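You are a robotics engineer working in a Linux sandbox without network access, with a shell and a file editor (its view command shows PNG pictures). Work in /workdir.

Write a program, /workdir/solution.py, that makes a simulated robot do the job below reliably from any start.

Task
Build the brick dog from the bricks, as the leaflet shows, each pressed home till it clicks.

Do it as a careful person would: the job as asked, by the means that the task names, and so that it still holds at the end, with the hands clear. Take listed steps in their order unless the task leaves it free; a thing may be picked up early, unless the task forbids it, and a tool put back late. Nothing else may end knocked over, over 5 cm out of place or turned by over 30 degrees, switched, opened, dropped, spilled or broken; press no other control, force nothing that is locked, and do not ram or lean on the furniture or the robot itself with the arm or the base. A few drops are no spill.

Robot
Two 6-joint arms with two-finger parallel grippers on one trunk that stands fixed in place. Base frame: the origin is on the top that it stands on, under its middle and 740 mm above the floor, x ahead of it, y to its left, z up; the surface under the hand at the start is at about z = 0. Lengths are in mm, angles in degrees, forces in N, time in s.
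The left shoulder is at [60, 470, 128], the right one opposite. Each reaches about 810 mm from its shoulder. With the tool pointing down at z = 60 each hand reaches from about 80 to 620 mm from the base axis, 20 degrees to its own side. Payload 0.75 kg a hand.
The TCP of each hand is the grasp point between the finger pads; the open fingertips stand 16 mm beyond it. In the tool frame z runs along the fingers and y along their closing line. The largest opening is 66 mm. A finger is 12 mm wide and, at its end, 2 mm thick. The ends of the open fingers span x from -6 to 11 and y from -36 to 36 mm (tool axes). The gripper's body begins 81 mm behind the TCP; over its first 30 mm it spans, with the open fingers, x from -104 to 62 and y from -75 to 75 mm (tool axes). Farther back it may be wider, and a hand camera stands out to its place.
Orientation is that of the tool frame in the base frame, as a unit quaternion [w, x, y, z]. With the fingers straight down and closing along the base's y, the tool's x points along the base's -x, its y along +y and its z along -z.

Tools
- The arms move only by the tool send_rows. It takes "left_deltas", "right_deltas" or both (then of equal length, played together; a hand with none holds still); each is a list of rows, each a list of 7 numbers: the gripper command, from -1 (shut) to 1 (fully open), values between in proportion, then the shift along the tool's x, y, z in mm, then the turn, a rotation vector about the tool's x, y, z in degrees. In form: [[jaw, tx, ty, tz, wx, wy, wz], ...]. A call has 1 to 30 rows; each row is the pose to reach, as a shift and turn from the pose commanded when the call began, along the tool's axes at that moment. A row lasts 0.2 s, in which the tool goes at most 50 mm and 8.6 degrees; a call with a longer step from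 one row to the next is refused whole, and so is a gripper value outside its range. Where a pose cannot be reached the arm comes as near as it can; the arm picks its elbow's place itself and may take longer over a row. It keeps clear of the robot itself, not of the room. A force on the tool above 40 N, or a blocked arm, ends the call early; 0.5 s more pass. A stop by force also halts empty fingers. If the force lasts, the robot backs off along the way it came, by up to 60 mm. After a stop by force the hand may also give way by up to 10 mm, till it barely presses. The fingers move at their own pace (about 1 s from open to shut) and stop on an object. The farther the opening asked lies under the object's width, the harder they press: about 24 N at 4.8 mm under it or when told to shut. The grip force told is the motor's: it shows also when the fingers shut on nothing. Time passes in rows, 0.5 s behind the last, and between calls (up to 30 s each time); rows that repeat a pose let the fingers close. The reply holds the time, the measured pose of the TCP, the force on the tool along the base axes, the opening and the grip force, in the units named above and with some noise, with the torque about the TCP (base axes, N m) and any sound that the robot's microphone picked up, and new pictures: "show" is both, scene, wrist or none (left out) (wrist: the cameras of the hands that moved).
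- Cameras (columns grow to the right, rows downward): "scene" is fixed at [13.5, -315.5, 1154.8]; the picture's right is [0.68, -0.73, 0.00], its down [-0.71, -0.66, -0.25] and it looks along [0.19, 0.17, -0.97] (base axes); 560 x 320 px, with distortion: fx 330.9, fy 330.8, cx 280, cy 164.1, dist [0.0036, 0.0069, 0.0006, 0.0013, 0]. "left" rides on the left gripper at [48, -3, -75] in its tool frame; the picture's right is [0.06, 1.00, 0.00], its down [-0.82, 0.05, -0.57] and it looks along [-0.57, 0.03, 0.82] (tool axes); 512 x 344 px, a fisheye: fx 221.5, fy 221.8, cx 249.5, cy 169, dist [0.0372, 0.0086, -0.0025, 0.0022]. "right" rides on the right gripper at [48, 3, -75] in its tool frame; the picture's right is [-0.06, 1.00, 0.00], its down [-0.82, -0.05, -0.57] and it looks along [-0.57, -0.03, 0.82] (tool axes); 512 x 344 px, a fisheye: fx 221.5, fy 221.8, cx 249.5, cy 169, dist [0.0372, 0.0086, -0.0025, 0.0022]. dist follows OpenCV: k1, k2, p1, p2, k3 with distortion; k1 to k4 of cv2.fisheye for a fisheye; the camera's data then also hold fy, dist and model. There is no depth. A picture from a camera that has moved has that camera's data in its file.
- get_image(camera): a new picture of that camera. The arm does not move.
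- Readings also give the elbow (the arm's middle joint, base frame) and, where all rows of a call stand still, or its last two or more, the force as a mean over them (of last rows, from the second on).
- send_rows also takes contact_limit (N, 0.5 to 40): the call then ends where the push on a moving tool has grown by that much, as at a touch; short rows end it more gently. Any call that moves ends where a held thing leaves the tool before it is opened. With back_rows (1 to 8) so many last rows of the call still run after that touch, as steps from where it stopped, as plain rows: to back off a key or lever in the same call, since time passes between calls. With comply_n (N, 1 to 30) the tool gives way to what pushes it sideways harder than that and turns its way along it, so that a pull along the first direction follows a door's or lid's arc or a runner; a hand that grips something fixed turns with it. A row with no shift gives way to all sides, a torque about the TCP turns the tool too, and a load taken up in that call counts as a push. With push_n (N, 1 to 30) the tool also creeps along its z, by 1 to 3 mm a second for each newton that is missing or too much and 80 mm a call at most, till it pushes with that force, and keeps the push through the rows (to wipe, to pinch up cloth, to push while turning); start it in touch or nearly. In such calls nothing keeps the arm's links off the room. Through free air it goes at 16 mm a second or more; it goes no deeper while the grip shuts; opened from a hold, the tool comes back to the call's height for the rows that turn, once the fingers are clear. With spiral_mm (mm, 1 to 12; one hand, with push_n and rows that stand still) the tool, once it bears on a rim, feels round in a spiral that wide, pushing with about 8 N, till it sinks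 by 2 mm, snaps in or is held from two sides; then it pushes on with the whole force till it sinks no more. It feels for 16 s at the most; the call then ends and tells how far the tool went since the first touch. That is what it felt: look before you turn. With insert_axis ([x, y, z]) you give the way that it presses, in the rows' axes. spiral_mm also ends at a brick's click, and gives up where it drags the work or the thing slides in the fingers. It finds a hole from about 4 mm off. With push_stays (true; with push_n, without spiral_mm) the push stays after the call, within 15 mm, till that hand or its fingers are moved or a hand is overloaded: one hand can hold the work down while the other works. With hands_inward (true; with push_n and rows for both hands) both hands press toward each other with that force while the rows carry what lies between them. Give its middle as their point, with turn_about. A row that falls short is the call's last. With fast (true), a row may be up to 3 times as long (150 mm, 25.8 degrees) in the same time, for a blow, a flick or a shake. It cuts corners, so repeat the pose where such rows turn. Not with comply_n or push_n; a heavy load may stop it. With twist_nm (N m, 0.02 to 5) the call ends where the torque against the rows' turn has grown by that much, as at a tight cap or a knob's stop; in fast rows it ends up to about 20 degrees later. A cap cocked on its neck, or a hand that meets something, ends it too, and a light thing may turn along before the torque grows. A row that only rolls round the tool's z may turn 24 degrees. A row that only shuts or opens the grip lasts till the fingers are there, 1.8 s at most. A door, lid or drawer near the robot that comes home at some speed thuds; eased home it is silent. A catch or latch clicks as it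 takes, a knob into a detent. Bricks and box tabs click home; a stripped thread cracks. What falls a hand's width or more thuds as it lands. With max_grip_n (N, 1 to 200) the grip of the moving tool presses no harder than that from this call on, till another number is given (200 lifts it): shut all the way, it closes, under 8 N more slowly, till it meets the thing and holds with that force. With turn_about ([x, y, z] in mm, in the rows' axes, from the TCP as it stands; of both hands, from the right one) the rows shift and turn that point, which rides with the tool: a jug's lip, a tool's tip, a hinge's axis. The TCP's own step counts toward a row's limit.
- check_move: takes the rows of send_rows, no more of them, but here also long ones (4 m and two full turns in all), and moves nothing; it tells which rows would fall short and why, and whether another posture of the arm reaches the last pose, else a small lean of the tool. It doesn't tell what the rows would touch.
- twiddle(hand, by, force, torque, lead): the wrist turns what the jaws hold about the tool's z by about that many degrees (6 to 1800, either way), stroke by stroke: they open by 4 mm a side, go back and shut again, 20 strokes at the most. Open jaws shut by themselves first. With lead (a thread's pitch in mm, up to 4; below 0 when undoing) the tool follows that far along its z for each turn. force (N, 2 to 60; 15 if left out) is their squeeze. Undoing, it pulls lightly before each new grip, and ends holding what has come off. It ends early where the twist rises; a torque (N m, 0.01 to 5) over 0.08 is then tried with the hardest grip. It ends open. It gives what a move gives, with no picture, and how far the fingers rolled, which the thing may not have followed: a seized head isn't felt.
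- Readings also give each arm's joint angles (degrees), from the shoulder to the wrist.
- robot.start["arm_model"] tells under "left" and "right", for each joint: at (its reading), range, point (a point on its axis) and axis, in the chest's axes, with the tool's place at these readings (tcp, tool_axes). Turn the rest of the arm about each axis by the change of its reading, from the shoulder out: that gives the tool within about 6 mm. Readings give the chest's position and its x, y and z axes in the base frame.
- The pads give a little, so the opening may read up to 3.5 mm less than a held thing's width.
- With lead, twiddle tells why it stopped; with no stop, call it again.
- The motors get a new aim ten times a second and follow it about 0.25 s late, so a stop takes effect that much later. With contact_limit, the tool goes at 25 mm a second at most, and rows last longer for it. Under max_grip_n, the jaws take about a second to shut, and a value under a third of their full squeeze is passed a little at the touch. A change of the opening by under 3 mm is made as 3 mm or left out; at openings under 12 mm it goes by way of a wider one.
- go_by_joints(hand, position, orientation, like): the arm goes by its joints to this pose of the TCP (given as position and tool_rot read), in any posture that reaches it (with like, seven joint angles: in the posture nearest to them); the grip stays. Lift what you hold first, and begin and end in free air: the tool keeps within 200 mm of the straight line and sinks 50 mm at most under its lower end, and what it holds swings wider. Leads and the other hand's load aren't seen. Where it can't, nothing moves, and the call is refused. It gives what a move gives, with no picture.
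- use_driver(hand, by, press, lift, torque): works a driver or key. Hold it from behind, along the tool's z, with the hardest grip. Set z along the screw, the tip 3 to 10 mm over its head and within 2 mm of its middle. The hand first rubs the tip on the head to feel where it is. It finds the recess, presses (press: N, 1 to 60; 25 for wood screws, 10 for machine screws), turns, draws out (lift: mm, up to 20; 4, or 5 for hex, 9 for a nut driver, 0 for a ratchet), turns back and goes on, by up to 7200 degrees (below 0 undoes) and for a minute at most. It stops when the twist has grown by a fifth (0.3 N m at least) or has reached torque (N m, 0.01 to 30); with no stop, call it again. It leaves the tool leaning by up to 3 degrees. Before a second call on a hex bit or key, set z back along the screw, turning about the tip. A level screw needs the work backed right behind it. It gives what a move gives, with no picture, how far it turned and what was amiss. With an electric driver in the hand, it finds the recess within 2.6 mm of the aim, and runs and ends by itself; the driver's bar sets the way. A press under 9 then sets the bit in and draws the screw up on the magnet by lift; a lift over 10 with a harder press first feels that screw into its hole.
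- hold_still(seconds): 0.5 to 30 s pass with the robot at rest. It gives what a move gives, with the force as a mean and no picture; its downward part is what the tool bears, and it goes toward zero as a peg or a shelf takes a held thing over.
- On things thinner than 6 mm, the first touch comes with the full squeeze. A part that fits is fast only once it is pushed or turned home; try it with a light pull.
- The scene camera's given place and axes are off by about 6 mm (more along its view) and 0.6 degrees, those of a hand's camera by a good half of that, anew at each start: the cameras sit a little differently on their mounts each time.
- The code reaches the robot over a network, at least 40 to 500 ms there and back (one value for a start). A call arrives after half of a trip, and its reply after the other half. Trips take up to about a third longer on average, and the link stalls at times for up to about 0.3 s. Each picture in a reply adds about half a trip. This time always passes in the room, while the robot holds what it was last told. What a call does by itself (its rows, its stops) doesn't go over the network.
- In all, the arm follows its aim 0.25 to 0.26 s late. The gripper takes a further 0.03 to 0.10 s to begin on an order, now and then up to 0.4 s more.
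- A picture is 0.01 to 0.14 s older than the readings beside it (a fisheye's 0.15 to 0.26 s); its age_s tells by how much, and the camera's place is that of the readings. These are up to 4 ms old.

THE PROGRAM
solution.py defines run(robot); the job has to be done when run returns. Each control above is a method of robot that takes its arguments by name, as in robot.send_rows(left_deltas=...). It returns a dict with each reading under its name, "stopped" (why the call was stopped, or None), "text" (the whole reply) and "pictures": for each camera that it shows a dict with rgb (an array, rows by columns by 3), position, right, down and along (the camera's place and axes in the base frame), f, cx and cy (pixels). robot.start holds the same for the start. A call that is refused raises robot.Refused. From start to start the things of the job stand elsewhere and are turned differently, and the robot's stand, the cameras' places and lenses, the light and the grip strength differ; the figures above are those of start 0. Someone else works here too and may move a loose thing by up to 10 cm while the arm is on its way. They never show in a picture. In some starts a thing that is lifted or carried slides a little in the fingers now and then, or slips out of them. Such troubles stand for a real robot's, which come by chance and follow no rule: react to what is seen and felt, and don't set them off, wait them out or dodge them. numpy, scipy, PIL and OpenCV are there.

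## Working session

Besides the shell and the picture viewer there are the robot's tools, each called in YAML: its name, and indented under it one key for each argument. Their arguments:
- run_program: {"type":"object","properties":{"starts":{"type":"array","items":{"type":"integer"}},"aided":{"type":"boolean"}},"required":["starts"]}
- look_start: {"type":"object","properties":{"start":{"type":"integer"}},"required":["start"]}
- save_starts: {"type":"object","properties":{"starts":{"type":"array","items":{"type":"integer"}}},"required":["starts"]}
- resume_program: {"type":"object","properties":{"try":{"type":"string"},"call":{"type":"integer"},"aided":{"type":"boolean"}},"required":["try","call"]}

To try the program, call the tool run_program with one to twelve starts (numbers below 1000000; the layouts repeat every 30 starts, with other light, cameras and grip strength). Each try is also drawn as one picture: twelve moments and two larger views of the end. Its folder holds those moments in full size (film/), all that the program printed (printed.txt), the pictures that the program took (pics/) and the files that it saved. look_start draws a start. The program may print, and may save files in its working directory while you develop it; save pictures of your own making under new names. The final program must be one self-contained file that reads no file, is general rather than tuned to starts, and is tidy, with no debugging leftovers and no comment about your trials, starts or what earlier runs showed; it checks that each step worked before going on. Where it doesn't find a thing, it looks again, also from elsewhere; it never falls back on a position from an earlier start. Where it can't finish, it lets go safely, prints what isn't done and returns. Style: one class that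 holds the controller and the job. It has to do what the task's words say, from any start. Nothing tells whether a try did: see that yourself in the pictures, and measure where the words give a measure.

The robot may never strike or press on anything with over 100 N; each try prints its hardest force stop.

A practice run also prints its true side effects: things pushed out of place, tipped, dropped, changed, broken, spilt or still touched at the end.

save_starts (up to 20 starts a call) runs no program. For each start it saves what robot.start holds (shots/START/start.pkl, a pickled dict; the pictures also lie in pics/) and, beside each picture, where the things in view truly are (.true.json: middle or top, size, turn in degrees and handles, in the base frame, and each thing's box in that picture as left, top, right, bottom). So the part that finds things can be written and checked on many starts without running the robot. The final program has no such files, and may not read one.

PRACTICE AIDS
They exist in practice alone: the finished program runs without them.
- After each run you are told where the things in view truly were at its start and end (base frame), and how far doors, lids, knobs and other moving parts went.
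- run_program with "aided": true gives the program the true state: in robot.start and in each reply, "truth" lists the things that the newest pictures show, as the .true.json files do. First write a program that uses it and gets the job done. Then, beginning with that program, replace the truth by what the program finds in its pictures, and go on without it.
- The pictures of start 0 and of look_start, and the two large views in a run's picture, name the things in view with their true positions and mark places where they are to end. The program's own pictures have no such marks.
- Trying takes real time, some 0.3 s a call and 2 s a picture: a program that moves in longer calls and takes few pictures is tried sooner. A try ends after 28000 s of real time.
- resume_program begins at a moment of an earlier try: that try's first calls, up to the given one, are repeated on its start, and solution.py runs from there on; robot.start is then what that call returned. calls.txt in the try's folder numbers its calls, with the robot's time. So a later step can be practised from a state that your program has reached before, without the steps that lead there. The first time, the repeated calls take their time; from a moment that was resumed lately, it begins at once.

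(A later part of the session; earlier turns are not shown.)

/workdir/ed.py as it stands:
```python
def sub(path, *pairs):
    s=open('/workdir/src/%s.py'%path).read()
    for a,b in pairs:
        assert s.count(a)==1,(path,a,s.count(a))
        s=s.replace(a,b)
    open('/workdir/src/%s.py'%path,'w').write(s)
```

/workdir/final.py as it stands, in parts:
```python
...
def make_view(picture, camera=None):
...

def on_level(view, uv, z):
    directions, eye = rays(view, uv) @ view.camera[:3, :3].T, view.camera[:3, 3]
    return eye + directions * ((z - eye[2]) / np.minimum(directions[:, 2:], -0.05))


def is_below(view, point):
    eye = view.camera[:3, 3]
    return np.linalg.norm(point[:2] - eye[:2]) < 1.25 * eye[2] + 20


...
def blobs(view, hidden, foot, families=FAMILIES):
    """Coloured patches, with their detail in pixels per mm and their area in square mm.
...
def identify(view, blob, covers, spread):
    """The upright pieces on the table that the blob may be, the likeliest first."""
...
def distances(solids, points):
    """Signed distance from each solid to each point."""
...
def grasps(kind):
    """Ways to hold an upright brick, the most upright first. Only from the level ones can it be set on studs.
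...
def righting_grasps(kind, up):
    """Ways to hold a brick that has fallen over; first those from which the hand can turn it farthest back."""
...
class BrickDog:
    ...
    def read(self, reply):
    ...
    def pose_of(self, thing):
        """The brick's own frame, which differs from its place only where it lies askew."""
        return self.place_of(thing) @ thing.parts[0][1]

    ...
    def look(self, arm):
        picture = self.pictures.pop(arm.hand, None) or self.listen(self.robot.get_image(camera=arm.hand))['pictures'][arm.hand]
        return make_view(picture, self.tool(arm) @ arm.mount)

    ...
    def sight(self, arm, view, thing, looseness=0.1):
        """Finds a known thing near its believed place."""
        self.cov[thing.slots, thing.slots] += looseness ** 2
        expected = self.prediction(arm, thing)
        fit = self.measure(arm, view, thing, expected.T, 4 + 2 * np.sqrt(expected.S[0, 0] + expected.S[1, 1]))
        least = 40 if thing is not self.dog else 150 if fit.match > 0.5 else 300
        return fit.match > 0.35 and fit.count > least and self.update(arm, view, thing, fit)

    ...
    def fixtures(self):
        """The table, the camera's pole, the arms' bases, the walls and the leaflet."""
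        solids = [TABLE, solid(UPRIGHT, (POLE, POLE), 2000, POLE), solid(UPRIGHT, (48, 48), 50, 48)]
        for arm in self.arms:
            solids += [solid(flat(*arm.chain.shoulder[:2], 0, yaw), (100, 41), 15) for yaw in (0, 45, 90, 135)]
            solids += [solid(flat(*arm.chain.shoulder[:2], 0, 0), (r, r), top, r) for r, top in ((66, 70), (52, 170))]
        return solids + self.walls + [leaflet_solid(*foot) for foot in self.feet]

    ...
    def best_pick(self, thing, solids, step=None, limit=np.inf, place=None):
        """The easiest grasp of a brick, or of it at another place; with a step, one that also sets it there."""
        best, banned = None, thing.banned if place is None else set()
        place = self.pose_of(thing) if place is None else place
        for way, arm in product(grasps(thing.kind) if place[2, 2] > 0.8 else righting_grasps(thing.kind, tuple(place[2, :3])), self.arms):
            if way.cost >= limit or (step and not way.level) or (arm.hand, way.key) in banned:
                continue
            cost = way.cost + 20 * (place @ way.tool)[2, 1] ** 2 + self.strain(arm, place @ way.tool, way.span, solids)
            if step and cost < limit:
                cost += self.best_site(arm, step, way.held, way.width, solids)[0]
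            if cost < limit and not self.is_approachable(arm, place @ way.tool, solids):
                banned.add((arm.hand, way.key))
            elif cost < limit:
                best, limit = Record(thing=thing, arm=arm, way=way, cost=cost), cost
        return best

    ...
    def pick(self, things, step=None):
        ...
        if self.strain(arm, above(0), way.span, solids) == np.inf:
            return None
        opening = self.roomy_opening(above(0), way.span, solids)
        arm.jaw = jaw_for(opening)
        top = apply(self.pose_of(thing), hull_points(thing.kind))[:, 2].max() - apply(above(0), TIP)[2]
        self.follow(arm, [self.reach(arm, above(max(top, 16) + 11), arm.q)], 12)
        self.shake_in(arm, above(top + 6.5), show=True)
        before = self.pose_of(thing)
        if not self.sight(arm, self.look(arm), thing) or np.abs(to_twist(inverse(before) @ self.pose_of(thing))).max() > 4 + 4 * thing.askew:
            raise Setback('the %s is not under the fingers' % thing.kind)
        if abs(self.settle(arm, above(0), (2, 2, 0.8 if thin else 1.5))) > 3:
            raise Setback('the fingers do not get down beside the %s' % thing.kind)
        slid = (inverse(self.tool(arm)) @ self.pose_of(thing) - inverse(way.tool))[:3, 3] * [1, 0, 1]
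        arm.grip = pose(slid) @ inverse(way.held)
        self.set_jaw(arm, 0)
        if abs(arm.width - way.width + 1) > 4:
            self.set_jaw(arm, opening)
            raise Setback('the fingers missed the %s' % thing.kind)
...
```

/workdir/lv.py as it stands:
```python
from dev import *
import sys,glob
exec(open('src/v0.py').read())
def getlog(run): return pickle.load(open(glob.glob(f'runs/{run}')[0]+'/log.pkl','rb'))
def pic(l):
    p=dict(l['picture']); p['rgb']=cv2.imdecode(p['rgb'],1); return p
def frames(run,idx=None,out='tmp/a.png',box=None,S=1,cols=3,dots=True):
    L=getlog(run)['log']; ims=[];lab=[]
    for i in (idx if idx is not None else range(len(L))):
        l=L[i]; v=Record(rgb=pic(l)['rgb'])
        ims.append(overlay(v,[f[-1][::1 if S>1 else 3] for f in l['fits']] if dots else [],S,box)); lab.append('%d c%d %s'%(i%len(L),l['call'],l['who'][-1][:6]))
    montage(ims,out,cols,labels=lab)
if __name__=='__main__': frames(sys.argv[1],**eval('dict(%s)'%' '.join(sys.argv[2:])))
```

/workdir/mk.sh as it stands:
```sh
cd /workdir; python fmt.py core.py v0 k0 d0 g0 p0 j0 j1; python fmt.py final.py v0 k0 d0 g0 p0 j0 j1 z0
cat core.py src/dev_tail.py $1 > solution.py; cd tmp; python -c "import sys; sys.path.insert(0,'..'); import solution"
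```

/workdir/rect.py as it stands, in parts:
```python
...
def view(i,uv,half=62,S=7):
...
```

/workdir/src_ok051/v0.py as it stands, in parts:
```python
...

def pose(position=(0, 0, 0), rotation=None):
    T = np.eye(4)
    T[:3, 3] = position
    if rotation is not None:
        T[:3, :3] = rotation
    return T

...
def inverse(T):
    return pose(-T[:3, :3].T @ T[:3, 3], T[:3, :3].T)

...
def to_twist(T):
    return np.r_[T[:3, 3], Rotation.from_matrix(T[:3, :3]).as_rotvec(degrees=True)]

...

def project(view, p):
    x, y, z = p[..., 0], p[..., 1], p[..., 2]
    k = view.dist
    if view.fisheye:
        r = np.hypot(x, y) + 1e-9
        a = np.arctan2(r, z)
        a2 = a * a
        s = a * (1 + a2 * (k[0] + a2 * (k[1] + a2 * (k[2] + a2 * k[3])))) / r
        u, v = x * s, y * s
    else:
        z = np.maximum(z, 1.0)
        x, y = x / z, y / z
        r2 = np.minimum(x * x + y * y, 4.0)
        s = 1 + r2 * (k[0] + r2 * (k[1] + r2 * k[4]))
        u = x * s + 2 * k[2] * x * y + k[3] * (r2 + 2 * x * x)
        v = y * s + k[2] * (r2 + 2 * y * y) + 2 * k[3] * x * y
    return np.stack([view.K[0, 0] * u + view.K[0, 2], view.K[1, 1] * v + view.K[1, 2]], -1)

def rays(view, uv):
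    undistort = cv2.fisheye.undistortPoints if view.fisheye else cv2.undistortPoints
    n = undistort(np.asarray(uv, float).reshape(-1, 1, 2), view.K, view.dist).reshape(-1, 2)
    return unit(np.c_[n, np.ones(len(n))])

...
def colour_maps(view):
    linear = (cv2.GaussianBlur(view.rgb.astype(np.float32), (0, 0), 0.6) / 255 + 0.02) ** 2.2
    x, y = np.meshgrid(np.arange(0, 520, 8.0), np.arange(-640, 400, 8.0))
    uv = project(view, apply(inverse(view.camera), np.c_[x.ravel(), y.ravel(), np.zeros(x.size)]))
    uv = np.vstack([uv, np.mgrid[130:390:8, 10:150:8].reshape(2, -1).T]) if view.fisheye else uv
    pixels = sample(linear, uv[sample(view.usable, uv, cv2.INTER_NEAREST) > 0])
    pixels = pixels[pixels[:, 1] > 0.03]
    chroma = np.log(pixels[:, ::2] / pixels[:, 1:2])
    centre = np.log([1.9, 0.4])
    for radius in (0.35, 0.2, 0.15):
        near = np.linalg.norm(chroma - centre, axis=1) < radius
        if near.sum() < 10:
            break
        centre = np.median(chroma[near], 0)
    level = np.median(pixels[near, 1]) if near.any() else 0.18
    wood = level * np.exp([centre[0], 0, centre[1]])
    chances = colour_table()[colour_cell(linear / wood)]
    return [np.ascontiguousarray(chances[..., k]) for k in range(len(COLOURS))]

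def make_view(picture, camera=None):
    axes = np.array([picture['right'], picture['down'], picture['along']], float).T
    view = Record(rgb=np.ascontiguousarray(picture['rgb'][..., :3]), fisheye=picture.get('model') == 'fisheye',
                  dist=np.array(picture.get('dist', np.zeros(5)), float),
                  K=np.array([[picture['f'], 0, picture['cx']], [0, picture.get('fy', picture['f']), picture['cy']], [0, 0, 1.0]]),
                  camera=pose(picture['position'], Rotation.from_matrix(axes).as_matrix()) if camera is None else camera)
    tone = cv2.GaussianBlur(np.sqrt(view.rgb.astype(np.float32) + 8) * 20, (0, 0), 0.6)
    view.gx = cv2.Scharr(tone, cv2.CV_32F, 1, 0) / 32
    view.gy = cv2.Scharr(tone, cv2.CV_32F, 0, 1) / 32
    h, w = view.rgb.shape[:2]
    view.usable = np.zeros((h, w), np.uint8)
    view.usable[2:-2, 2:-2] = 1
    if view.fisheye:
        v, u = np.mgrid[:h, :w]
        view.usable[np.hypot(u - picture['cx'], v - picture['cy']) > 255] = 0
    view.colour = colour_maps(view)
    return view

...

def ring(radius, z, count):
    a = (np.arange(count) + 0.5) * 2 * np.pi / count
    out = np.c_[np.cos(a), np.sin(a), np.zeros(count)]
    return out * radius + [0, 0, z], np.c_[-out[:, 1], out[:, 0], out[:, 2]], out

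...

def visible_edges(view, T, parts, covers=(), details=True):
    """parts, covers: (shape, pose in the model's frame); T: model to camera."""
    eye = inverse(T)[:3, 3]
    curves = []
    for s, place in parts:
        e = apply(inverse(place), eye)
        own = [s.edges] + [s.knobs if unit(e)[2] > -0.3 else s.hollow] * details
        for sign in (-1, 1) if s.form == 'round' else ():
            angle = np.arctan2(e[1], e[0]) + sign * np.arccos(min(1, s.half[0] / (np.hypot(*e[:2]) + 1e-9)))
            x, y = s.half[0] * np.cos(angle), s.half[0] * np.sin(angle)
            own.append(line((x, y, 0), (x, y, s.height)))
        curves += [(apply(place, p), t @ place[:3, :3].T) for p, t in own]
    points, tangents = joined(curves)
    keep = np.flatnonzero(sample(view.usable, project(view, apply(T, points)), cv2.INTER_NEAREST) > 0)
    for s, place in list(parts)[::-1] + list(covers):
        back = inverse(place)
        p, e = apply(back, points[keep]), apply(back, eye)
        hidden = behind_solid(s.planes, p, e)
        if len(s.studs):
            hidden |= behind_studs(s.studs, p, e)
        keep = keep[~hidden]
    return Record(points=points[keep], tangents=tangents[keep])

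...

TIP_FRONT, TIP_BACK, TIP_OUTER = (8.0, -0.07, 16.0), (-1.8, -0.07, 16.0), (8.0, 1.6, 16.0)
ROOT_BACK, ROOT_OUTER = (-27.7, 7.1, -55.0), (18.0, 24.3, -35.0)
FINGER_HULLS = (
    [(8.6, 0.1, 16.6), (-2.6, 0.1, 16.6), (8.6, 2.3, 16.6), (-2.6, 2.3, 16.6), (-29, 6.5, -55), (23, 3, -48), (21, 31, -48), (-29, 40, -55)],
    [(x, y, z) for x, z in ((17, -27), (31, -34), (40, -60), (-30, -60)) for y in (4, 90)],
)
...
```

```bash
cd /workdir && sed -n 110,330p src/j0.py; tail -8 final.py
```

```text
        T = raised(T, max(0, -apply(T, hull_points(thing.kind))[:, 2].min()))
        self.set_place(thing, pose(apply(T, mass_centre(thing.kind))), 1.0)
        thing.askew, thing.parts = True, [(shape(thing.kind), inverse(self.place_of(thing)) @ T)]

    def new_thing(self, kind, place):
        thing = Record(kind=kind, parts=[(shape(kind), UPRIGHT)], slots=self.add_state(np.zeros(3), 1), askew=False,
                       known=False, fresh=False, noticed=False, votes={}, misfits={}, detail=0.0, looks=0, banned=set())
        self.set_place(thing, place)
        return thing

    def forget(self, thing):
        self.loose = [other for other in self.loose if other is not thing]

    def gap_to(self, thing, point):
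        return np.linalg.norm(self.state[thing.slots[:2]] - point[:2])

    def prediction(self, arm, thing):
        """Where the camera should see the thing, and how that depends on the belief."""
        def seen(x):
            return inverse(true_tool(arm.chain, arm.q, x[:20]) @ arm.mount) @ flat(x[20], x[21], 0, x[22])
        slots = np.r_[arm.slots, thing.slots]
        T = seen(self.state[slots])
        A = slopes(lambda x: to_twist(inverse(T) @ seen(x)), self.state[slots])
        return Record(T=T, A=A, slots=slots, S=A @ self.cov[np.ix_(slots, slots)] @ A.T)

    def update(self, arm, view, thing, fit):
        """Takes in a fitted pose. One far from the belief means that the thing was moved."""
        if thing.askew:
            self.set_askew(thing, view.camera @ fit.T @ thing.parts[0][1])
            return True
        before = self.state.copy(), self.cov.copy()
        for _ in range(2):
            expected = self.prediction(arm, thing)
            S = expected.S + 2 * np.linalg.inv(fit.H) + SIGHT_NOISE
            surprise = to_twist(inverse(expected.T) @ fit.free)
            if surprise @ np.linalg.solve(S, surprise) < 36:
                gain = self.cov[:, expected.slots] @ expected.A.T @ np.linalg.inv(S)
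                self.state += gain @ surprise
                self.cov -= gain @ S @ gain.T
                view.camera = self.tool(arm) @ arm.mount
                thing.seen = view.camera @ fit.T
                return True
            self.set_place(thing, view.camera @ fit.T)
        self.state, self.cov = before
        return False

    # Seeing

    def look(self, arm):
        picture = self.pictures.pop(arm.hand, None) or self.listen(self.robot.get_image(camera=arm.hand))['pictures'][arm.hand]
        return make_view(picture, self.tool(arm) @ arm.mount)

    def firm_parts(self, thing):
        """The parts whose places are sure: of the dog, only those that have clicked."""
        return thing.parts[:max(self.joints, 0) + 1]

    def covers(self, arm, T, thing=None):
        """What may hide a thing whose pose in the camera's frame is T, in the thing's frame."""
        tool = inverse(T) @ inverse(arm.mount)
        covers = finger_covers(tool, arm.width)
        if arm.held and arm.held is not thing:
            covers.append((shape(arm.held.kind), tool @ arm.grip))
        if self.dog and self.dog is thing:
            covers += thing.parts[len(self.firm_parts(thing)):]
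        elif self.dog:
            dog = tool @ inverse(self.tool(arm)) @ self.place_of(self.dog)
            covers += [(s, dog @ place) for s, place in self.dog.parts[1:]]
        return covers

    def measure(self, arm, view, thing, T, slack=None):
        """Fits the thing from the pose T in the camera's frame; with slack (mm), also from where its colours lie."""
        upright = np.sqrt(np.diag(self.prediction(arm, thing).S)[2:5]) + [0.7, 0.4, 0.4] + 1.5 * thing.askew
        starts, parts = [T], self.firm_parts(thing)
        if slack is not None:
            starts.append(fit_borders(view, T, parts, self.covers(arm, T, thing), (slack, slack, *upright, slack)).T)
        fits = [fit_edges(view, start, parts, self.covers(arm, start, thing), (5, 5, *upright, 5)) for start in starts]
        return max(fits, key=lambda fit: fit.match)

    def sight(self, arm, view, thing, looseness=0.1):
        """Finds a known thing near its believed place."""
        self.cov[thing.slots, thing.slots] += looseness ** 2
        expected = self.prediction(arm, thing)
        fit = self.measure(arm, view, thing, expected.T, 4 + 2 * np.sqrt(expected.S[0, 0] + expected.S[1, 1]))
        least = 40 if thing is not self.dog else 150 if fit.match > 0.5 else 300
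        return fit.match > 0.35 and fit.count > least and self.update(arm, view, thing, fit)

    def check_grip(self, arm, view):
        """Measures how the brick sits in the fingers. It can slide and turn only between the pads."""
        if arm.width < arm.held.width - 6:
            self.lose(arm)
            raise Setback('the brick has left the fingers')
        s = shape(arm.held.kind)
        centre = pose(apply(arm.grip, UP * s.height / 2))
        parts = [(s, inverse(centre) @ arm.grip)]

        def fit_from(x, z, tilt, give):
            guess = centre @ pose((x, 0, z), turn(y=tilt))
            spread = (4 * give, 1, 4 * give, 1, 6 * give, 4 if s.form == 'round' else 1)
            T = inverse(arm.mount) @ guess
            return fit_edges(view, T, parts, self.covers(arm, T, arm.held), spread)
        best = fit_from(0, 0, 0, 0.3)
        for wanted, margin, tilts in ((arm.held.match - 0.05, 0.025, (0, -12, 12)), (0.37, 0.1, range(-84, 85, 14))):
            if best.match < wanted:
                fits = [fit_from(x, z, tilt, 1) for x, z, tilt in product((0, -4, 4), (0, -3, 4), tilts)]
                other = max(fits, key=lambda fit: fit.match * (fit.count > 0.6 * best.count))
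                best = other if other.match > best.match + margin else best
        arm.grip, arm.held.match = arm.mount @ best.T @ parts[0][1], best.match
        return best

    def hidden(self, arm, view, parts=()):
        """The pixels behind the fingers, the held brick and the given parts of the dog."""
        tool = self.tool(arm)
        hulls = [apply(tool, hull) for hull in finger_hulls(arm.width)]
        if arm.held:
            hulls.append(apply(tool @ arm.grip, hull_points(arm.held.kind)))
        return shadow_mask(view, hulls + [apply(self.place_of(self.dog) @ place, hull_points(s.kind)) for s, place in parts])

    def spot_dog(self, arm, view, looseness=0.1):
        if self.dog and is_below(view, self.place_of(self.dog)[:3, 3]) and self.sight(arm, view, self.dog, looseness):
            return True
        guess = plate_guess(view, self.hidden(arm, view))
        if guess is None or guess.share < 0.3 or not is_below(view, np.array([guess.x, guess.y])):
            return False
        dog = self.dog or self.new_thing('base', flat(guess.x, guess.y, 0, guess.yaw))
        known = self.state[dog.slots[2]]
        yaw = known + wrap(guess.yaw - known, 180)
        fits = [self.measure(arm, view, dog, inverse(view.camera) @ flat(guess.x, guess.y, 0, yaw + half), 15)
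                for half in (0, 180)[:len(dog.parts)]]
        fit = max(fits, key=lambda fit: fit.match)
        if fit.match > 0.35 and fit.count > 600 and self.update(arm, view, dog, fit):
            self.dog = dog
            return True
        return False

    def foot(self):
        """The x of the leaflet's foot, once a survey has found it."""
        return self.feet[0][0] if self.feet else None

    def scan(self, arm):
        """Takes a picture and brings the list of loose bricks up to date."""
        view = self.look(arm)
        self.dog_seen |= self.spot_dog(arm, view)
        view.arm, view.hidden = arm, self.hidden(arm, view, self.dog.parts if self.dog else ())
        for thing in self.loose:
            thing.fresh = thing.noticed = False
        for blob in sorted(blobs(view, view.hidden, self.foot()), key=lambda blob: blob.cut):
            self.note_blob(arm, view, blob)
        self.loose = [thing for thing in self.loose if thing.fresh or thing.askew or not self.is_gone(view, thing)]
        return view

    def is_gone(self, view, thing):
        place = self.place_of(thing)
        others = [body for other in self.loose if other is not thing and (other.fresh or other.known > thing.known)
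                  for body in self.solids_of(other)]
        if distances(others + self.fixtures()[1:], apply(place, UP[None] * 6)).min() < (0 if thing.known else 11):
            return True
        uv = project(view, apply(inverse(view.camera) @ place, box_surface([(-8, 8), (-8, 8), (6, shape(thing.kind).height)], 4)))
        in_view = sample(view.usable * (view.hidden == 0).astype(np.uint8), uv, cv2.INTER_NEAREST).all()
        if thing.noticed or not in_view or not is_below(view, place[:3, 3]):
            return False
        return sample(view.colour[CHANNEL['wood']], uv).mean() > 0.8

    def may_be_brick(self, view, centre):
        near = min(np.linalg.norm((centre - arm.chain.shoulder)[:2]) for arm in self.arms)
        return is_below(view, centre) and centre[0] > -70 and centre[1] > -790 and near < 760 and distances(self.fixtures(), centre[None]).min() > 3

    def note_blob(self, arm, view, blob):
        centre, whole = blob.point, blob.cut < 0.05
        if not self.may_be_brick(view, centre) or (whole and blob.area < SMALLEST_AREA):
            return
        thing = min((t for t in self.loose if family(t.kind) == blob.colours and not (whole and t.fresh)),
                    key=lambda t: self.gap_to(t, centre), default=None)
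        if thing is None or self.gap_to(thing, centre) > (28 if whole and thing.known and not thing.askew else 45):
            thing = self.new_thing(next(k for k in KINDS if KINDS[k][0] in blob.colours and KINDS[k][1] < 4), pose(centre))
            self.loose.append(thing)
        thing.noticed = True
        if not whole or thing.askew:
            return
        upright = np.sqrt(np.diag(self.prediction(arm, thing).S)[2:5]) + [1, 0.5, 0.5]
        guesses = identify(view, blob, self.covers(arm, inverse(view.camera)), (5, 5, *upright, 5))
        thing.detail = max(thing.detail, blob.detail)
        thing.misfits = {kind: min(misfit, thing.misfits.get(kind, np.inf)) for kind, misfit in blob.misfits.items()}
        for kind in {g.kind for g in guesses}:
            lag = guesses[0].score - max(g.score for g in guesses if g.kind == kind)
            thing.votes[kind] = thing.votes.get(kind, 0) + blob.detail ** 4 * np.exp(-2 * lag)
        best = next((g for g in guesses if g.kind == max(thing.votes, key=thing.votes.get)), None)
        if best is None:
            return
        offset = self.state[thing.slots[2]] - heading(best.place)
        place = best.place @ flat(0, 0, 0, offset - wrap(offset, symmetry(best.kind)))
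        if not thing.known or thing.kind != best.kind:
            thing.kind, thing.parts, thing.known = best.kind, [(shape(best.kind), UPRIGHT)], True
            self.set_place(thing, place)
        fit = self.measure(arm, view, thing, inverse(view.camera) @ place)
        thing.fresh = fit.count > 0 and self.update(arm, view, thing, fit)

    # Room to move

    def fixtures(self):
        """The table, the camera's pole, the arms' bases, the walls and the leaflet."""
        solids = [TABLE, solid(UPRIGHT, (POLE, POLE), 2000, POLE), solid(UPRIGHT, (48, 48), 50, 48)]
        for arm in self.arms:
            solids += [solid(flat(*arm.chain.shoulder[:2], 0, yaw), (100, 41), 15) for yaw in (0, 45, 90, 135)]
            solids += [solid(flat(*arm.chain.shoulder[:2], 0, 0), (r, r), top, r) for r, top in ((66, 70), (52, 170))]
        return solids + self.walls + [leaflet_solid(*foot) for foot in self.feet]

    def solids_of(self, thing):
        return [body for s, part in thing.parts for body in part_solids(s, self.place_of(thing) @ part)]

    def obstacles(self, skip=None, later=()):
        """Everything that the hand has to stay clear of, with the given steps already built."""
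        things = [thing for thing in self.loose if thing is not skip and thing.detail > 0] + [self.dog] * bool(self.dog)
        solids = [body for thing in things for body in self.solids_of(thing)]
        solids += [body for step in later for body in part_solids(shape(step.kind), self.place_of(self.dog) @ step.site)]
        return solids + self.fixtures()

    def elbow_room(self, arm, q):
        return distances([TABLE] + self.walls, elbow_of(arm.chain, q)[None]).min() - ELBOW

    def joints_for(self, arm, target, seed=None):
        """Joints that truly bring the hand to a pose, or None if it is too far or the pole or a wall is in the arm's way."""
        try:
            self.persist(self.clear_away, lambda: all(arm.parked for arm in self.arms), 'parking the arms')
        except Defeat as defeat:
            print('Not finished: %s.' % defeat)


def run(robot):
    BrickDog(robot).work()
```

```bash
cd /workdir; cat fmt.py
```

```text
import re,sys
L=''.join(open('src/%s.py'%n).read() for n in sys.argv[2:]).split('\n'); out=[]; top=None
for l in L:
    if l and not l[0].isspace() and l[0] not in ')}]':
        start=l.startswith(('def ','class ','@','# '))
        prev=next((x for x in out[::-1] if x.strip()),None)
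        if prev is not None and not prev.startswith('@') and ((start and not prev.startswith('# ')) or top in('def ','clas')):
            while out[-1]=='': out.pop()
            out+=['','']
        top=l[:4]
    out.append(l)
open(sys.argv[1],'w').write('\n'.join(out).rstrip('\n')+'\n')
```

View /workdir/runs/051_start128/film.png

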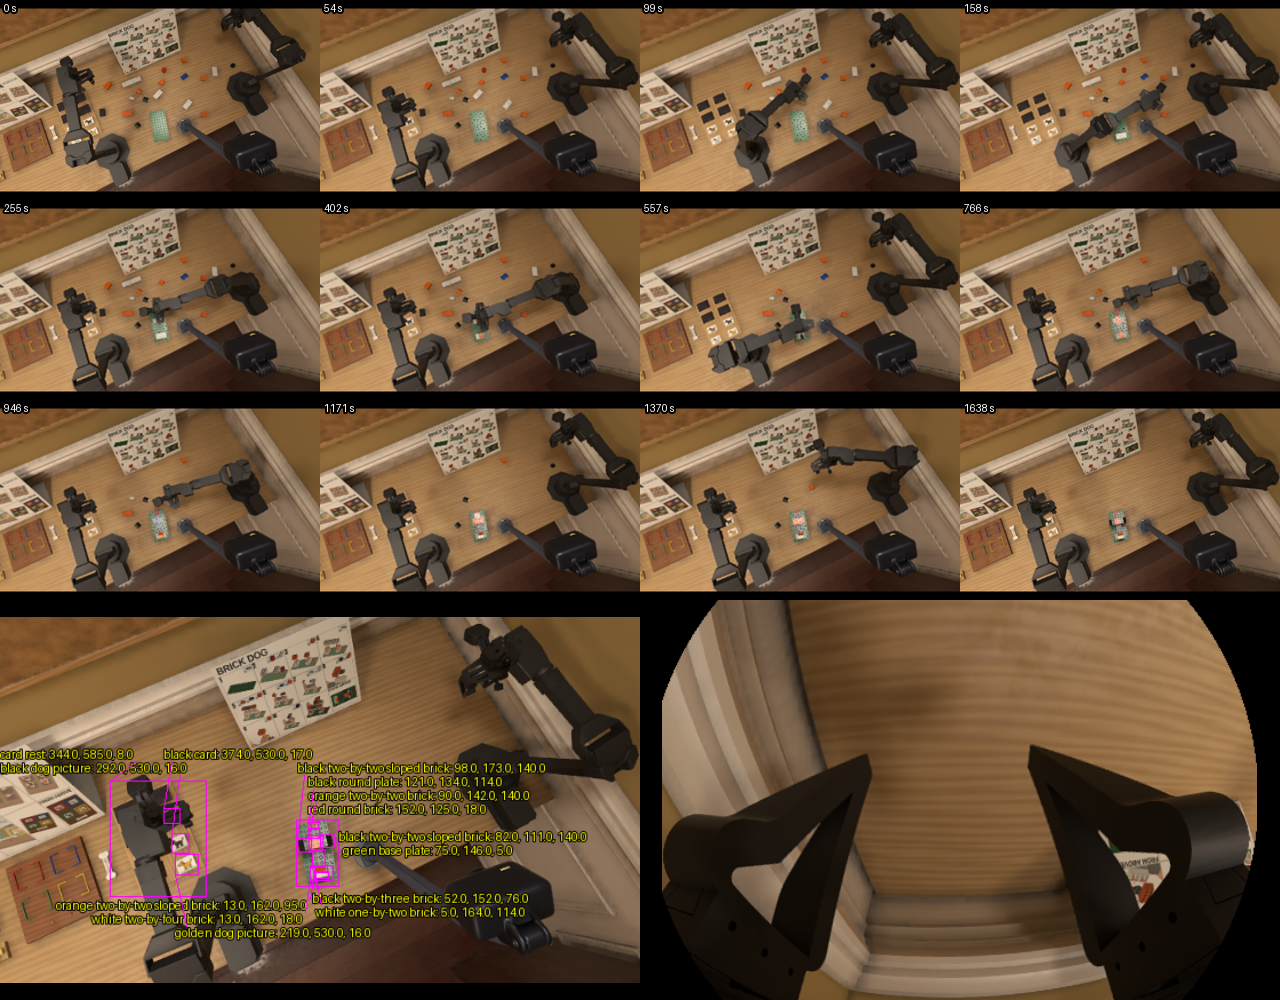

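```bash
cd /workdir && cat > t56.py <<'E'
import ast,re,collections
src=open('final.py').read(); tree=ast.parse(src)
words=collections.Counter(re.findall(r'[A-Za-z_]\w*',src))
for n in ast.walk(tree):
    if isinstance(n,ast.FunctionDef):
        if words[n.name]<2: print('unused def',n.name)
        names=collections.Counter(x.id for x in ast.walk(n) if isinstance(x,ast.Name) and isinstance(x.ctx,ast.Load))
        for a in n.args.args:
            if a.arg!='self' and not names[a.arg]: print('unused arg',n.name,a.arg)
        for x in ast.walk(n):
            if isinstance(x,ast.Name) and isinstance(x.ctx,ast.Store) and not names[x.id] and x.id!='_': print('unused local',n.name,x.id)
for n in tree.body:
    if isinstance(n,ast.Assign):
        for x in ast.walk(n.targets[0]):
            if isinstance(x,ast.Name) and words[x.id]<2: print('unused const',x.id)
attrs=collections.Counter(x.attr for x in ast.walk(tree) if isinstance(x,ast.Attribute) and isinstance(x.ctx,ast.Load))
for x in ast.walk(tree):
    if isinstance(x,ast.Call) and getattr(x.func,'id','')=='Record':
        for k in x.keywords:
            if not attrs[k.arg]: print('unread field',k.arg)
    if isinstance(x,ast.Attribute) and isinstance(x.ctx,ast.Store) and not attrs[x.attr]: print('unread attr',x.attr)
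print('no docstring:',[n.name for n in ast.walk(tree) if isinstance(n,ast.FunctionDef) and not ast.get_docstring(n) and n.end_lineno-n.lineno>5])
print('long lines',[(i+1,len(l)) for i,l in enumerate(src.split('\n')) if len(l)>135])
E
python t56.py
```

```text
unused def __init__
no docstring: ['project', 'colour_table', 'colour_maps', 'make_view', 'behind_solid', 'behind_studs', 'linearise', 'nearest_edges', 'first_colour', 'colour_borders', 'nearest_borders', 'solve_step', 'fit_borders', 'finger_shapes', 'fit_fingers', 'make_chain', 'forward', 'solve_joints', 'shadow_mask', 'part_solids', '__init__', 'read', 'spot_dog', 'is_gone', 'note_blob', 'follow', 'find_dog', 'plan_pick', 'work']
long lines [(383, 141), (1297, 148), (1687, 138), (1909, 141)]
```

```bash
cd /workdir && export OMP_NUM_THREADS=1 OPENBLAS_NUM_THREADS=1 && cat > e3.py <<'E'
from ed import sub
import re
DOC={
'project':'Pixels of points in the frame of a fisheye camera.',
'rays':'Directions of pixels in the camera\'s frame.',
'colour_table':'For each cell of colour and brightness, the chance of each material under all kinds of light, shade and gloss.',
'colour_maps':'For each material, the chance that a pixel shows it. The table\'s wood serves as the white balance.',
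'make_view':'A picture with its lens, its gradients, its colours and the camera\'s pose.',
'behind_solid':'Which points a convex body hides from the eye.',
'behind_studs':'Which points the studs hide from the eye.',
'visible_edges':None,
'linearise':'The edges\' pixels, their normals, and how far a small twist of the model moves them along these.',
'nearest_edges':'How far along its normal each pixel is from an edge in the picture, and how clear that edge is.',
'first_colour':'The colour of the first part that each ray meets.',
'colour_borders':'The model\'s visible edges that have different colours on their two sides.',
'nearest_borders':'How far along its normal each border is from the same change of colour in the picture.',
'solve_step':'A robust least-squares step, drawn back toward the starting pose by the stiffness.',
'fit_borders':'Fits the model to the picture\'s colours: rougher than the edges, but from farther off.',
'finger_shapes':'The fingers as convex bodies, each with its side.',
'fit_fingers':'Finds the tool\'s pose in the camera\'s frame from the outline of the fingers.',
'make_chain':'The arm\'s axes and tool in the base frame.',
'forward':'The tool\'s pose, and its Jacobian in mm and degrees per degree.',
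'solve_joints':'The joints for a pose of the tool, or None.',
'shadow_mask':'The pixels that convex bodies cover.',
'part_solids':'The solids of a piece: its body and its studs, or one box if it lies askew.',
'read':'Takes in a reply. The joints are found from the tool\'s pose, which is told more finely.',
'spot_dog':'Finds the plate with what is built on it, near its believed place or anywhere in the picture.',
'is_gone':'Whether something else stands in a brick\'s place, or bare table shows there.',
'note_blob':'Matches a patch of colour with a loose brick, and votes on which kind it is.',
'follow':'Goes through joint poses, at so many mm a row.',
'find_dog':'Looks for the plate where it was last, then everywhere.',
'plan_pick':'The best grasp of any of the bricks; if there is none, of a neighbour that is in the way.',
'work':'Does the job, tells how it went and gets the hands clear.',
'true_tool':'Where the tool truly is when the joints read q.',
'on_level':'Where the rays of pixels meet a level plane.',
'is_below':'Whether the camera looks down steeply enough on a point to judge it.',
'ring':'Points, tangents and outward normals of a level circle.',
'line':'Points and tangents along a straight edge.',
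}
for n in 'v0 k0 d0 g0 p0 j0 j1'.split():
    s=open('src/%s.py'%n).read()
    for name,doc in DOC.items():
        if doc: s=re.sub(r'(?m)^( *)def %s\((.*)\):\n(?! *""")'%name,lambda m:m.group(0)+m.group(1)+'    """%s"""\n'%doc,s)
    open('src/%s.py'%n,'w').write(s)
s=open('src/v0.py').read()
a=s.index('    x, y, z = p[..., 0]'); b=s.index('def rays(')
s=s[:a]+'''    r, k = np.hypot(p[..., 0], p[..., 1]) + 1e-9, view.dist
    a = np.arctan2(r, p[..., 2])
    a2 = a * a
    s = a * (1 + a2 * (k[0] + a2 * (k[1] + a2 * (k[2] + a2 * k[3])))) / r
    return np.stack([view.K[0, 0] * (p[..., 0] * s) + view.K[0, 2], view.K[1, 1] * (p[..., 1] * s) + view.K[1, 2]], -1)

'''+s[b:]
open('src/v0.py','w').write(s)
sub('v0',("""    undistort = cv2.fisheye.undistortPoints if view.fisheye else cv2.undistortPoints
    n = undistort(""","""    n = cv2.fisheye.undistortPoints("""),
(" if view.fisheye else uv",""),
(""" fisheye=picture.get('model') == 'fisheye',
                  dist=np.array(picture.get('dist', np.zeros(5)), float),""",""" dist=np.array(picture['dist'], float),"""),
("picture.get('fy', picture['f'])","picture['fy']"),
("""    if view.fisheye:
        v, u = np.mgrid[:h, :w]
        view.usable[np.hypot""","""    v, u = np.mgrid[:h, :w]
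    view.usable[np.hypot"""),
("parts, covers: (shape, pose in the model's frame); T: model to camera.","The edges of the parts that nothing hides. Parts and covers are (shape, pose in the model's frame); T is model to camera."),
("(-2.6, 2.3, 16.6), (-29, 6.5, -55)","(-2.6, 2.3, 16.6),\n     (-29, 6.5, -55)"),
("def pose(position","# Poses\n\ndef pose(position"),
("def project(view","# Pictures\n\ndef project(view"),
("def ring(radius","# Models of the pieces, and fitting them to pictures\n\ndef ring(radius"),
("TIP_FRONT, TIP_BACK, TIP_OUTER =","# The fingers, as the hand's camera sees them\n\nTIP_FRONT, TIP_BACK, TIP_OUTER ="))
sub('j0',("""        return is_below(view, centre) and centre[0] > -70 and centre[1] > -790 and near < 760 and distances(self.fixtures(), centre[None]).min() > 3""",
"""        within = centre[0] > -70 and centre[1] > -790 and near < 760
        return within and is_below(view, centre) and distances(self.fixtures(), centre[None]).min() > 3"""))
sub('j1',("""        for way, arm in product(grasps(thing.kind) if place[2, 2] > 0.8 else righting_grasps(thing.kind, tuple(place[2, :3])), self.arms):
""","""        ways = grasps(thing.kind) if place[2, 2] > 0.8 else righting_grasps(thing.kind, tuple(place[2, :3]))
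        for way, arm in product(ways, self.arms):
"""),
("""        if not self.sight(arm, self.look(arm), thing) or np.abs(to_twist(inverse(before) @ self.pose_of(thing))).max() > 4 + 4 * thing.askew:
""","""        found = self.sight(arm, self.look(arm), thing)
        if not found or np.abs(to_twist(inverse(before) @ self.pose_of(thing))).max() > 4 + 4 * thing.askew:
"""))
E
python e3.py && sh mk.sh && python t56.py && diff tmp/final_051.py final.py | grep -v '^> *"""' | grep '^[<>]' | cut -c1-170; sed -n 1,30p dev.py
```

```text
unused def __init__
no docstring: ['__init__']
long lines []
> # Poses
> 
> # Pictures
> 
<     x, y, z = p[..., 0], p[..., 1], p[..., 2]
<     k = view.dist
<     if view.fisheye:
<         r = np.hypot(x, y) + 1e-9
<         a = np.arctan2(r, z)
<         a2 = a * a
<         s = a * (1 + a2 * (k[0] + a2 * (k[1] + a2 * (k[2] + a2 * k[3])))) / r
<         u, v = x * s, y * s
<     else:
<         z = np.maximum(z, 1.0)
<         x, y = x / z, y / z
<         r2 = np.minimum(x * x + y * y, 4.0)
<         s = 1 + r2 * (k[0] + r2 * (k[1] + r2 * k[4]))
<         u = x * s + 2 * k[2] * x * y + k[3] * (r2 + 2 * x * x)
<         v = y * s + k[2] * (r2 + 2 * y * y) + 2 * k[3] * x * y
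<     return np.stack([view.K[0, 0] * u + view.K[0, 2], view.K[1, 1] * v + view.K[1, 2]], -1)
>     r, k = np.hypot(p[..., 0], p[..., 1]) + 1e-9, view.dist
>     a = np.arctan2(r, p[..., 2])
>     a2 = a * a
>     s = a * (1 + a2 * (k[0] + a2 * (k[1] + a2 * (k[2] + a2 * k[3])))) / r
>     return np.stack([view.K[0, 0] * (p[..., 0] * s) + view.K[0, 2], view.K[1, 1] * (p[..., 1] * s) + view.K[1, 2]], -1)
<     undistort = cv2.fisheye.undistortPoints if view.fisheye else cv2.undistortPoints
<     n = undistort(np.asarray(uv, float).reshape(-1, 1, 2), view.K, view.dist).reshape(-1, 2)
>     n = cv2.fisheye.undistortPoints(np.asarray(uv, float).reshape(-1, 1, 2), view.K, view.dist).reshape(-1, 2)
<     uv = np.vstack([uv, np.mgrid[130:390:8, 10:150:8].reshape(2, -1).T]) if view.fisheye else uv
>     uv = np.vstack([uv, np.mgrid[130:390:8, 10:150:8].reshape(2, -1).T])
<     view = Record(rgb=np.ascontiguousarray(picture['rgb'][..., :3]), fisheye=picture.get('model') == 'fisheye',
<                   dist=np.array(picture.get('dist', np.zeros(5)), float),
<                   K=np.array([[picture['f'], 0, picture['cx']], [0, picture.get('fy', picture['f']), picture['cy']], [0, 0, 1.0]]),
>     view = Record(rgb=np.ascontiguousarray(picture['rgb'][..., :3]), dist=np.array(picture['dist'], float),
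>                   K=np.array([[picture['f'], 0, picture['cx']], [0, picture['fy'], picture['cy']], [0, 0, 1.0]]),
<     if view.fisheye:
<         v, u = np.mgrid[:h, :w]
<         view.usable[np.hypot(u - picture['cx'], v - picture['cy']) > 255] = 0
>     v, u = np.mgrid[:h, :w]
>     view.usable[np.hypot(u - picture['cx'], v - picture['cy']) > 255] = 0
> # Models of the pieces, and fitting them to pictures
> 
<     """parts, covers: (shape, pose in the model's frame); T: model to camera."""
> # The fingers, as the hand's camera sees them
> 
<     [(8.6, 0.1, 16.6), (-2.6, 0.1, 16.6), (8.6, 2.3, 16.6), (-2.6, 2.3, 16.6), (-29, 6.5, -55), (23, 3, -48), (21, 31, -48), (-29, 40, -55)],
>     [(8.6, 0.1, 16.6), (-2.6, 0.1, 16.6), (8.6, 2.3, 16.6), (-2.6, 2.3, 16.6),
>      (-29, 6.5, -55), (23, 3, -48), (21, 31, -48), (-29, 40, -55)],
<         return is_below(view, centre) and centre[0] > -70 and centre[1] > -790 and near < 760 and distances(self.fixtures(), centre[None]).min() > 3
>         within = centre[0] > -70 and centre[1] > -790 and near < 760
>         return within and is_below(view, centre) and distances(self.fixtures(), centre[None]).min() > 3
<         for way, arm in product(grasps(thing.kind) if place[2, 2] > 0.8 else righting_grasps(thing.kind, tuple(place[2, :3])), self.arms):
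>         ways = grasps(thing.kind) if place[2, 2] > 0.8 else righting_grasps(thing.kind, tuple(place[2, :3]))
>         for way, arm in product(ways, self.arms):
<         if not self.sight(arm, self.look(arm), thing) or np.abs(to_twist(inverse(before) @ self.pose_of(thing))).max() > 4 + 4 * thing.askew:
>         found = self.sight(arm, self.look(arm), thing)
>         if not found or np.abs(to_twist(inverse(before) @ self.pose_of(thing))).max() > 4 + 4 * thing.askew:
import sys; sys.path.insert(0,'/workdir/src')
from tools import montage, load
import pickle, json, time, cv2, numpy as np
np.set_printoptions(suppress=True,precision=2,linewidth=160)
def overlay(view,uvs,S=3,box=None,cols=((0,255,255),(255,0,255),(255,255,0),(0,0,255))):
    im=(255*(view.rgb[...,::-1]/255.)**0.75).astype(np.uint8)
    x0,y0,x1,y1=box or (0,0,im.shape[1],im.shape[0])
    x0=max(0,int(x0));y0=max(0,int(y0))
    im=cv2.resize(im[y0:int(y1),x0:int(x1)],None,fx=S,fy=S,interpolation=cv2.INTER_CUBIC)
    for uv,c in zip(uvs,cols*20):
        for u,v in uv: cv2.circle(im,(int(round(((u-x0+.5)*S-.5)*4)),int(round(((v-y0+.5)*S-.5)*4))),3,c,-1,cv2.LINE_AA,2)
    return im
PAL=np.array([(60,100,120),(0,200,0),(255,255,255),(0,140,255),(0,0,255),(255,80,0),(0,0,0)],np.float32)
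def colim(v): return (np.stack(v.colour,-1)@PAL).astype(np.uint8)
from scipy.spatial.transform import Rotation
def qR(q): return Rotation.from_quat([*q[1:],q[0]]).as_matrix()
NAMES={'green base plate':'base','white two-by-four brick':'white 2x4','red round brick':'red round','orange two-by-two brick':'orange 2x2','white two-by-eight brick':'white 2x8','black two-by-three brick':'black 2x3','orange two-by-three brick':'orange 2x3','orange two-by-two sloped brick':'orange slope','blue two-by-three building plate':'blue plate','white one-by-two brick':'white 1x2','orange two-by-four brick':'orange 2x4','black round plate':'black round','black two-by-two sloped brick':'black slope'}
def truth(i):
    T={}
    for c in ['scene','left','right']:
        for t in json.load(open(f'/workdir/shots/{i%30}/pics/000_{c}.true.json'))['things']: T[(t['name'],tuple(t['centre']))]=t
    return [(NAMES[t['name']],t['centre'],t['yaw']) for t in T.values()]
```

```bash
cd /workdir && export OMP_NUM_THREADS=1 OPENBLAS_NUM_THREADS=1 && cat > e3.py <<'E'
from ed import sub
sub('j1',("except (Setback, self.robot.Refused) as trouble:","except (Setback, self.robot.Refused, np.linalg.LinAlgError, cv2.error) as trouble:"))
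E
python e3.py && sh mk.sh && cat > t57.py <<'E'
import sys; sys.path.insert(0,'tmp')
from lv import *
import final_051 as A, final as B
D=getlog('051_start130'); worst=0; n=0
for l in D['log'][::9]:
    p=dict(l['picture']); p['rgb']=cv2.imdecode(p['rgb'],cv2.IMREAD_UNCHANGED); out=[]
    for M in (A,B):
        v=M.make_view(p,l['camera']); hid=np.zeros_like(v.usable); r=[v.colour[0].ravel()[::97]]
        for b in M.blobs(v,hid,None):
            r.append(b.point)
            if b.cut<.05: r+=[g.place.ravel() for g in M.identify(v,b,[],(5,5,2,1,1,5))[:1]]
        out.append(np.concatenate(r))
    worst=max(worst,np.abs(out[0]-out[1]).max()); n+=1
print(n,'pictures, largest difference',worst)
E
python t57.py && python mock.py "range(2)" "[1]" && cp final.py solution.py && grep -n "open(\|pickle\|truth\|import " solution.py
```

```text
24 pictures, largest difference 0
(0, 1) puts 3 asks 44 worst (7.3, 17) cpu 28 
(1, 1) puts 1 asks 24 worst (5.0, 7) cpu 27 
2:import re
3:from functools import lru_cache
4:from itertools import islice, product
5:from types import SimpleNamespace as Record
7:import cv2
8:import numpy as np
9:from scipy.ndimage import gaussian_filter
10:from scipy.spatial import ConvexHull
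11:from scipy.spatial.transform import Rotation
```

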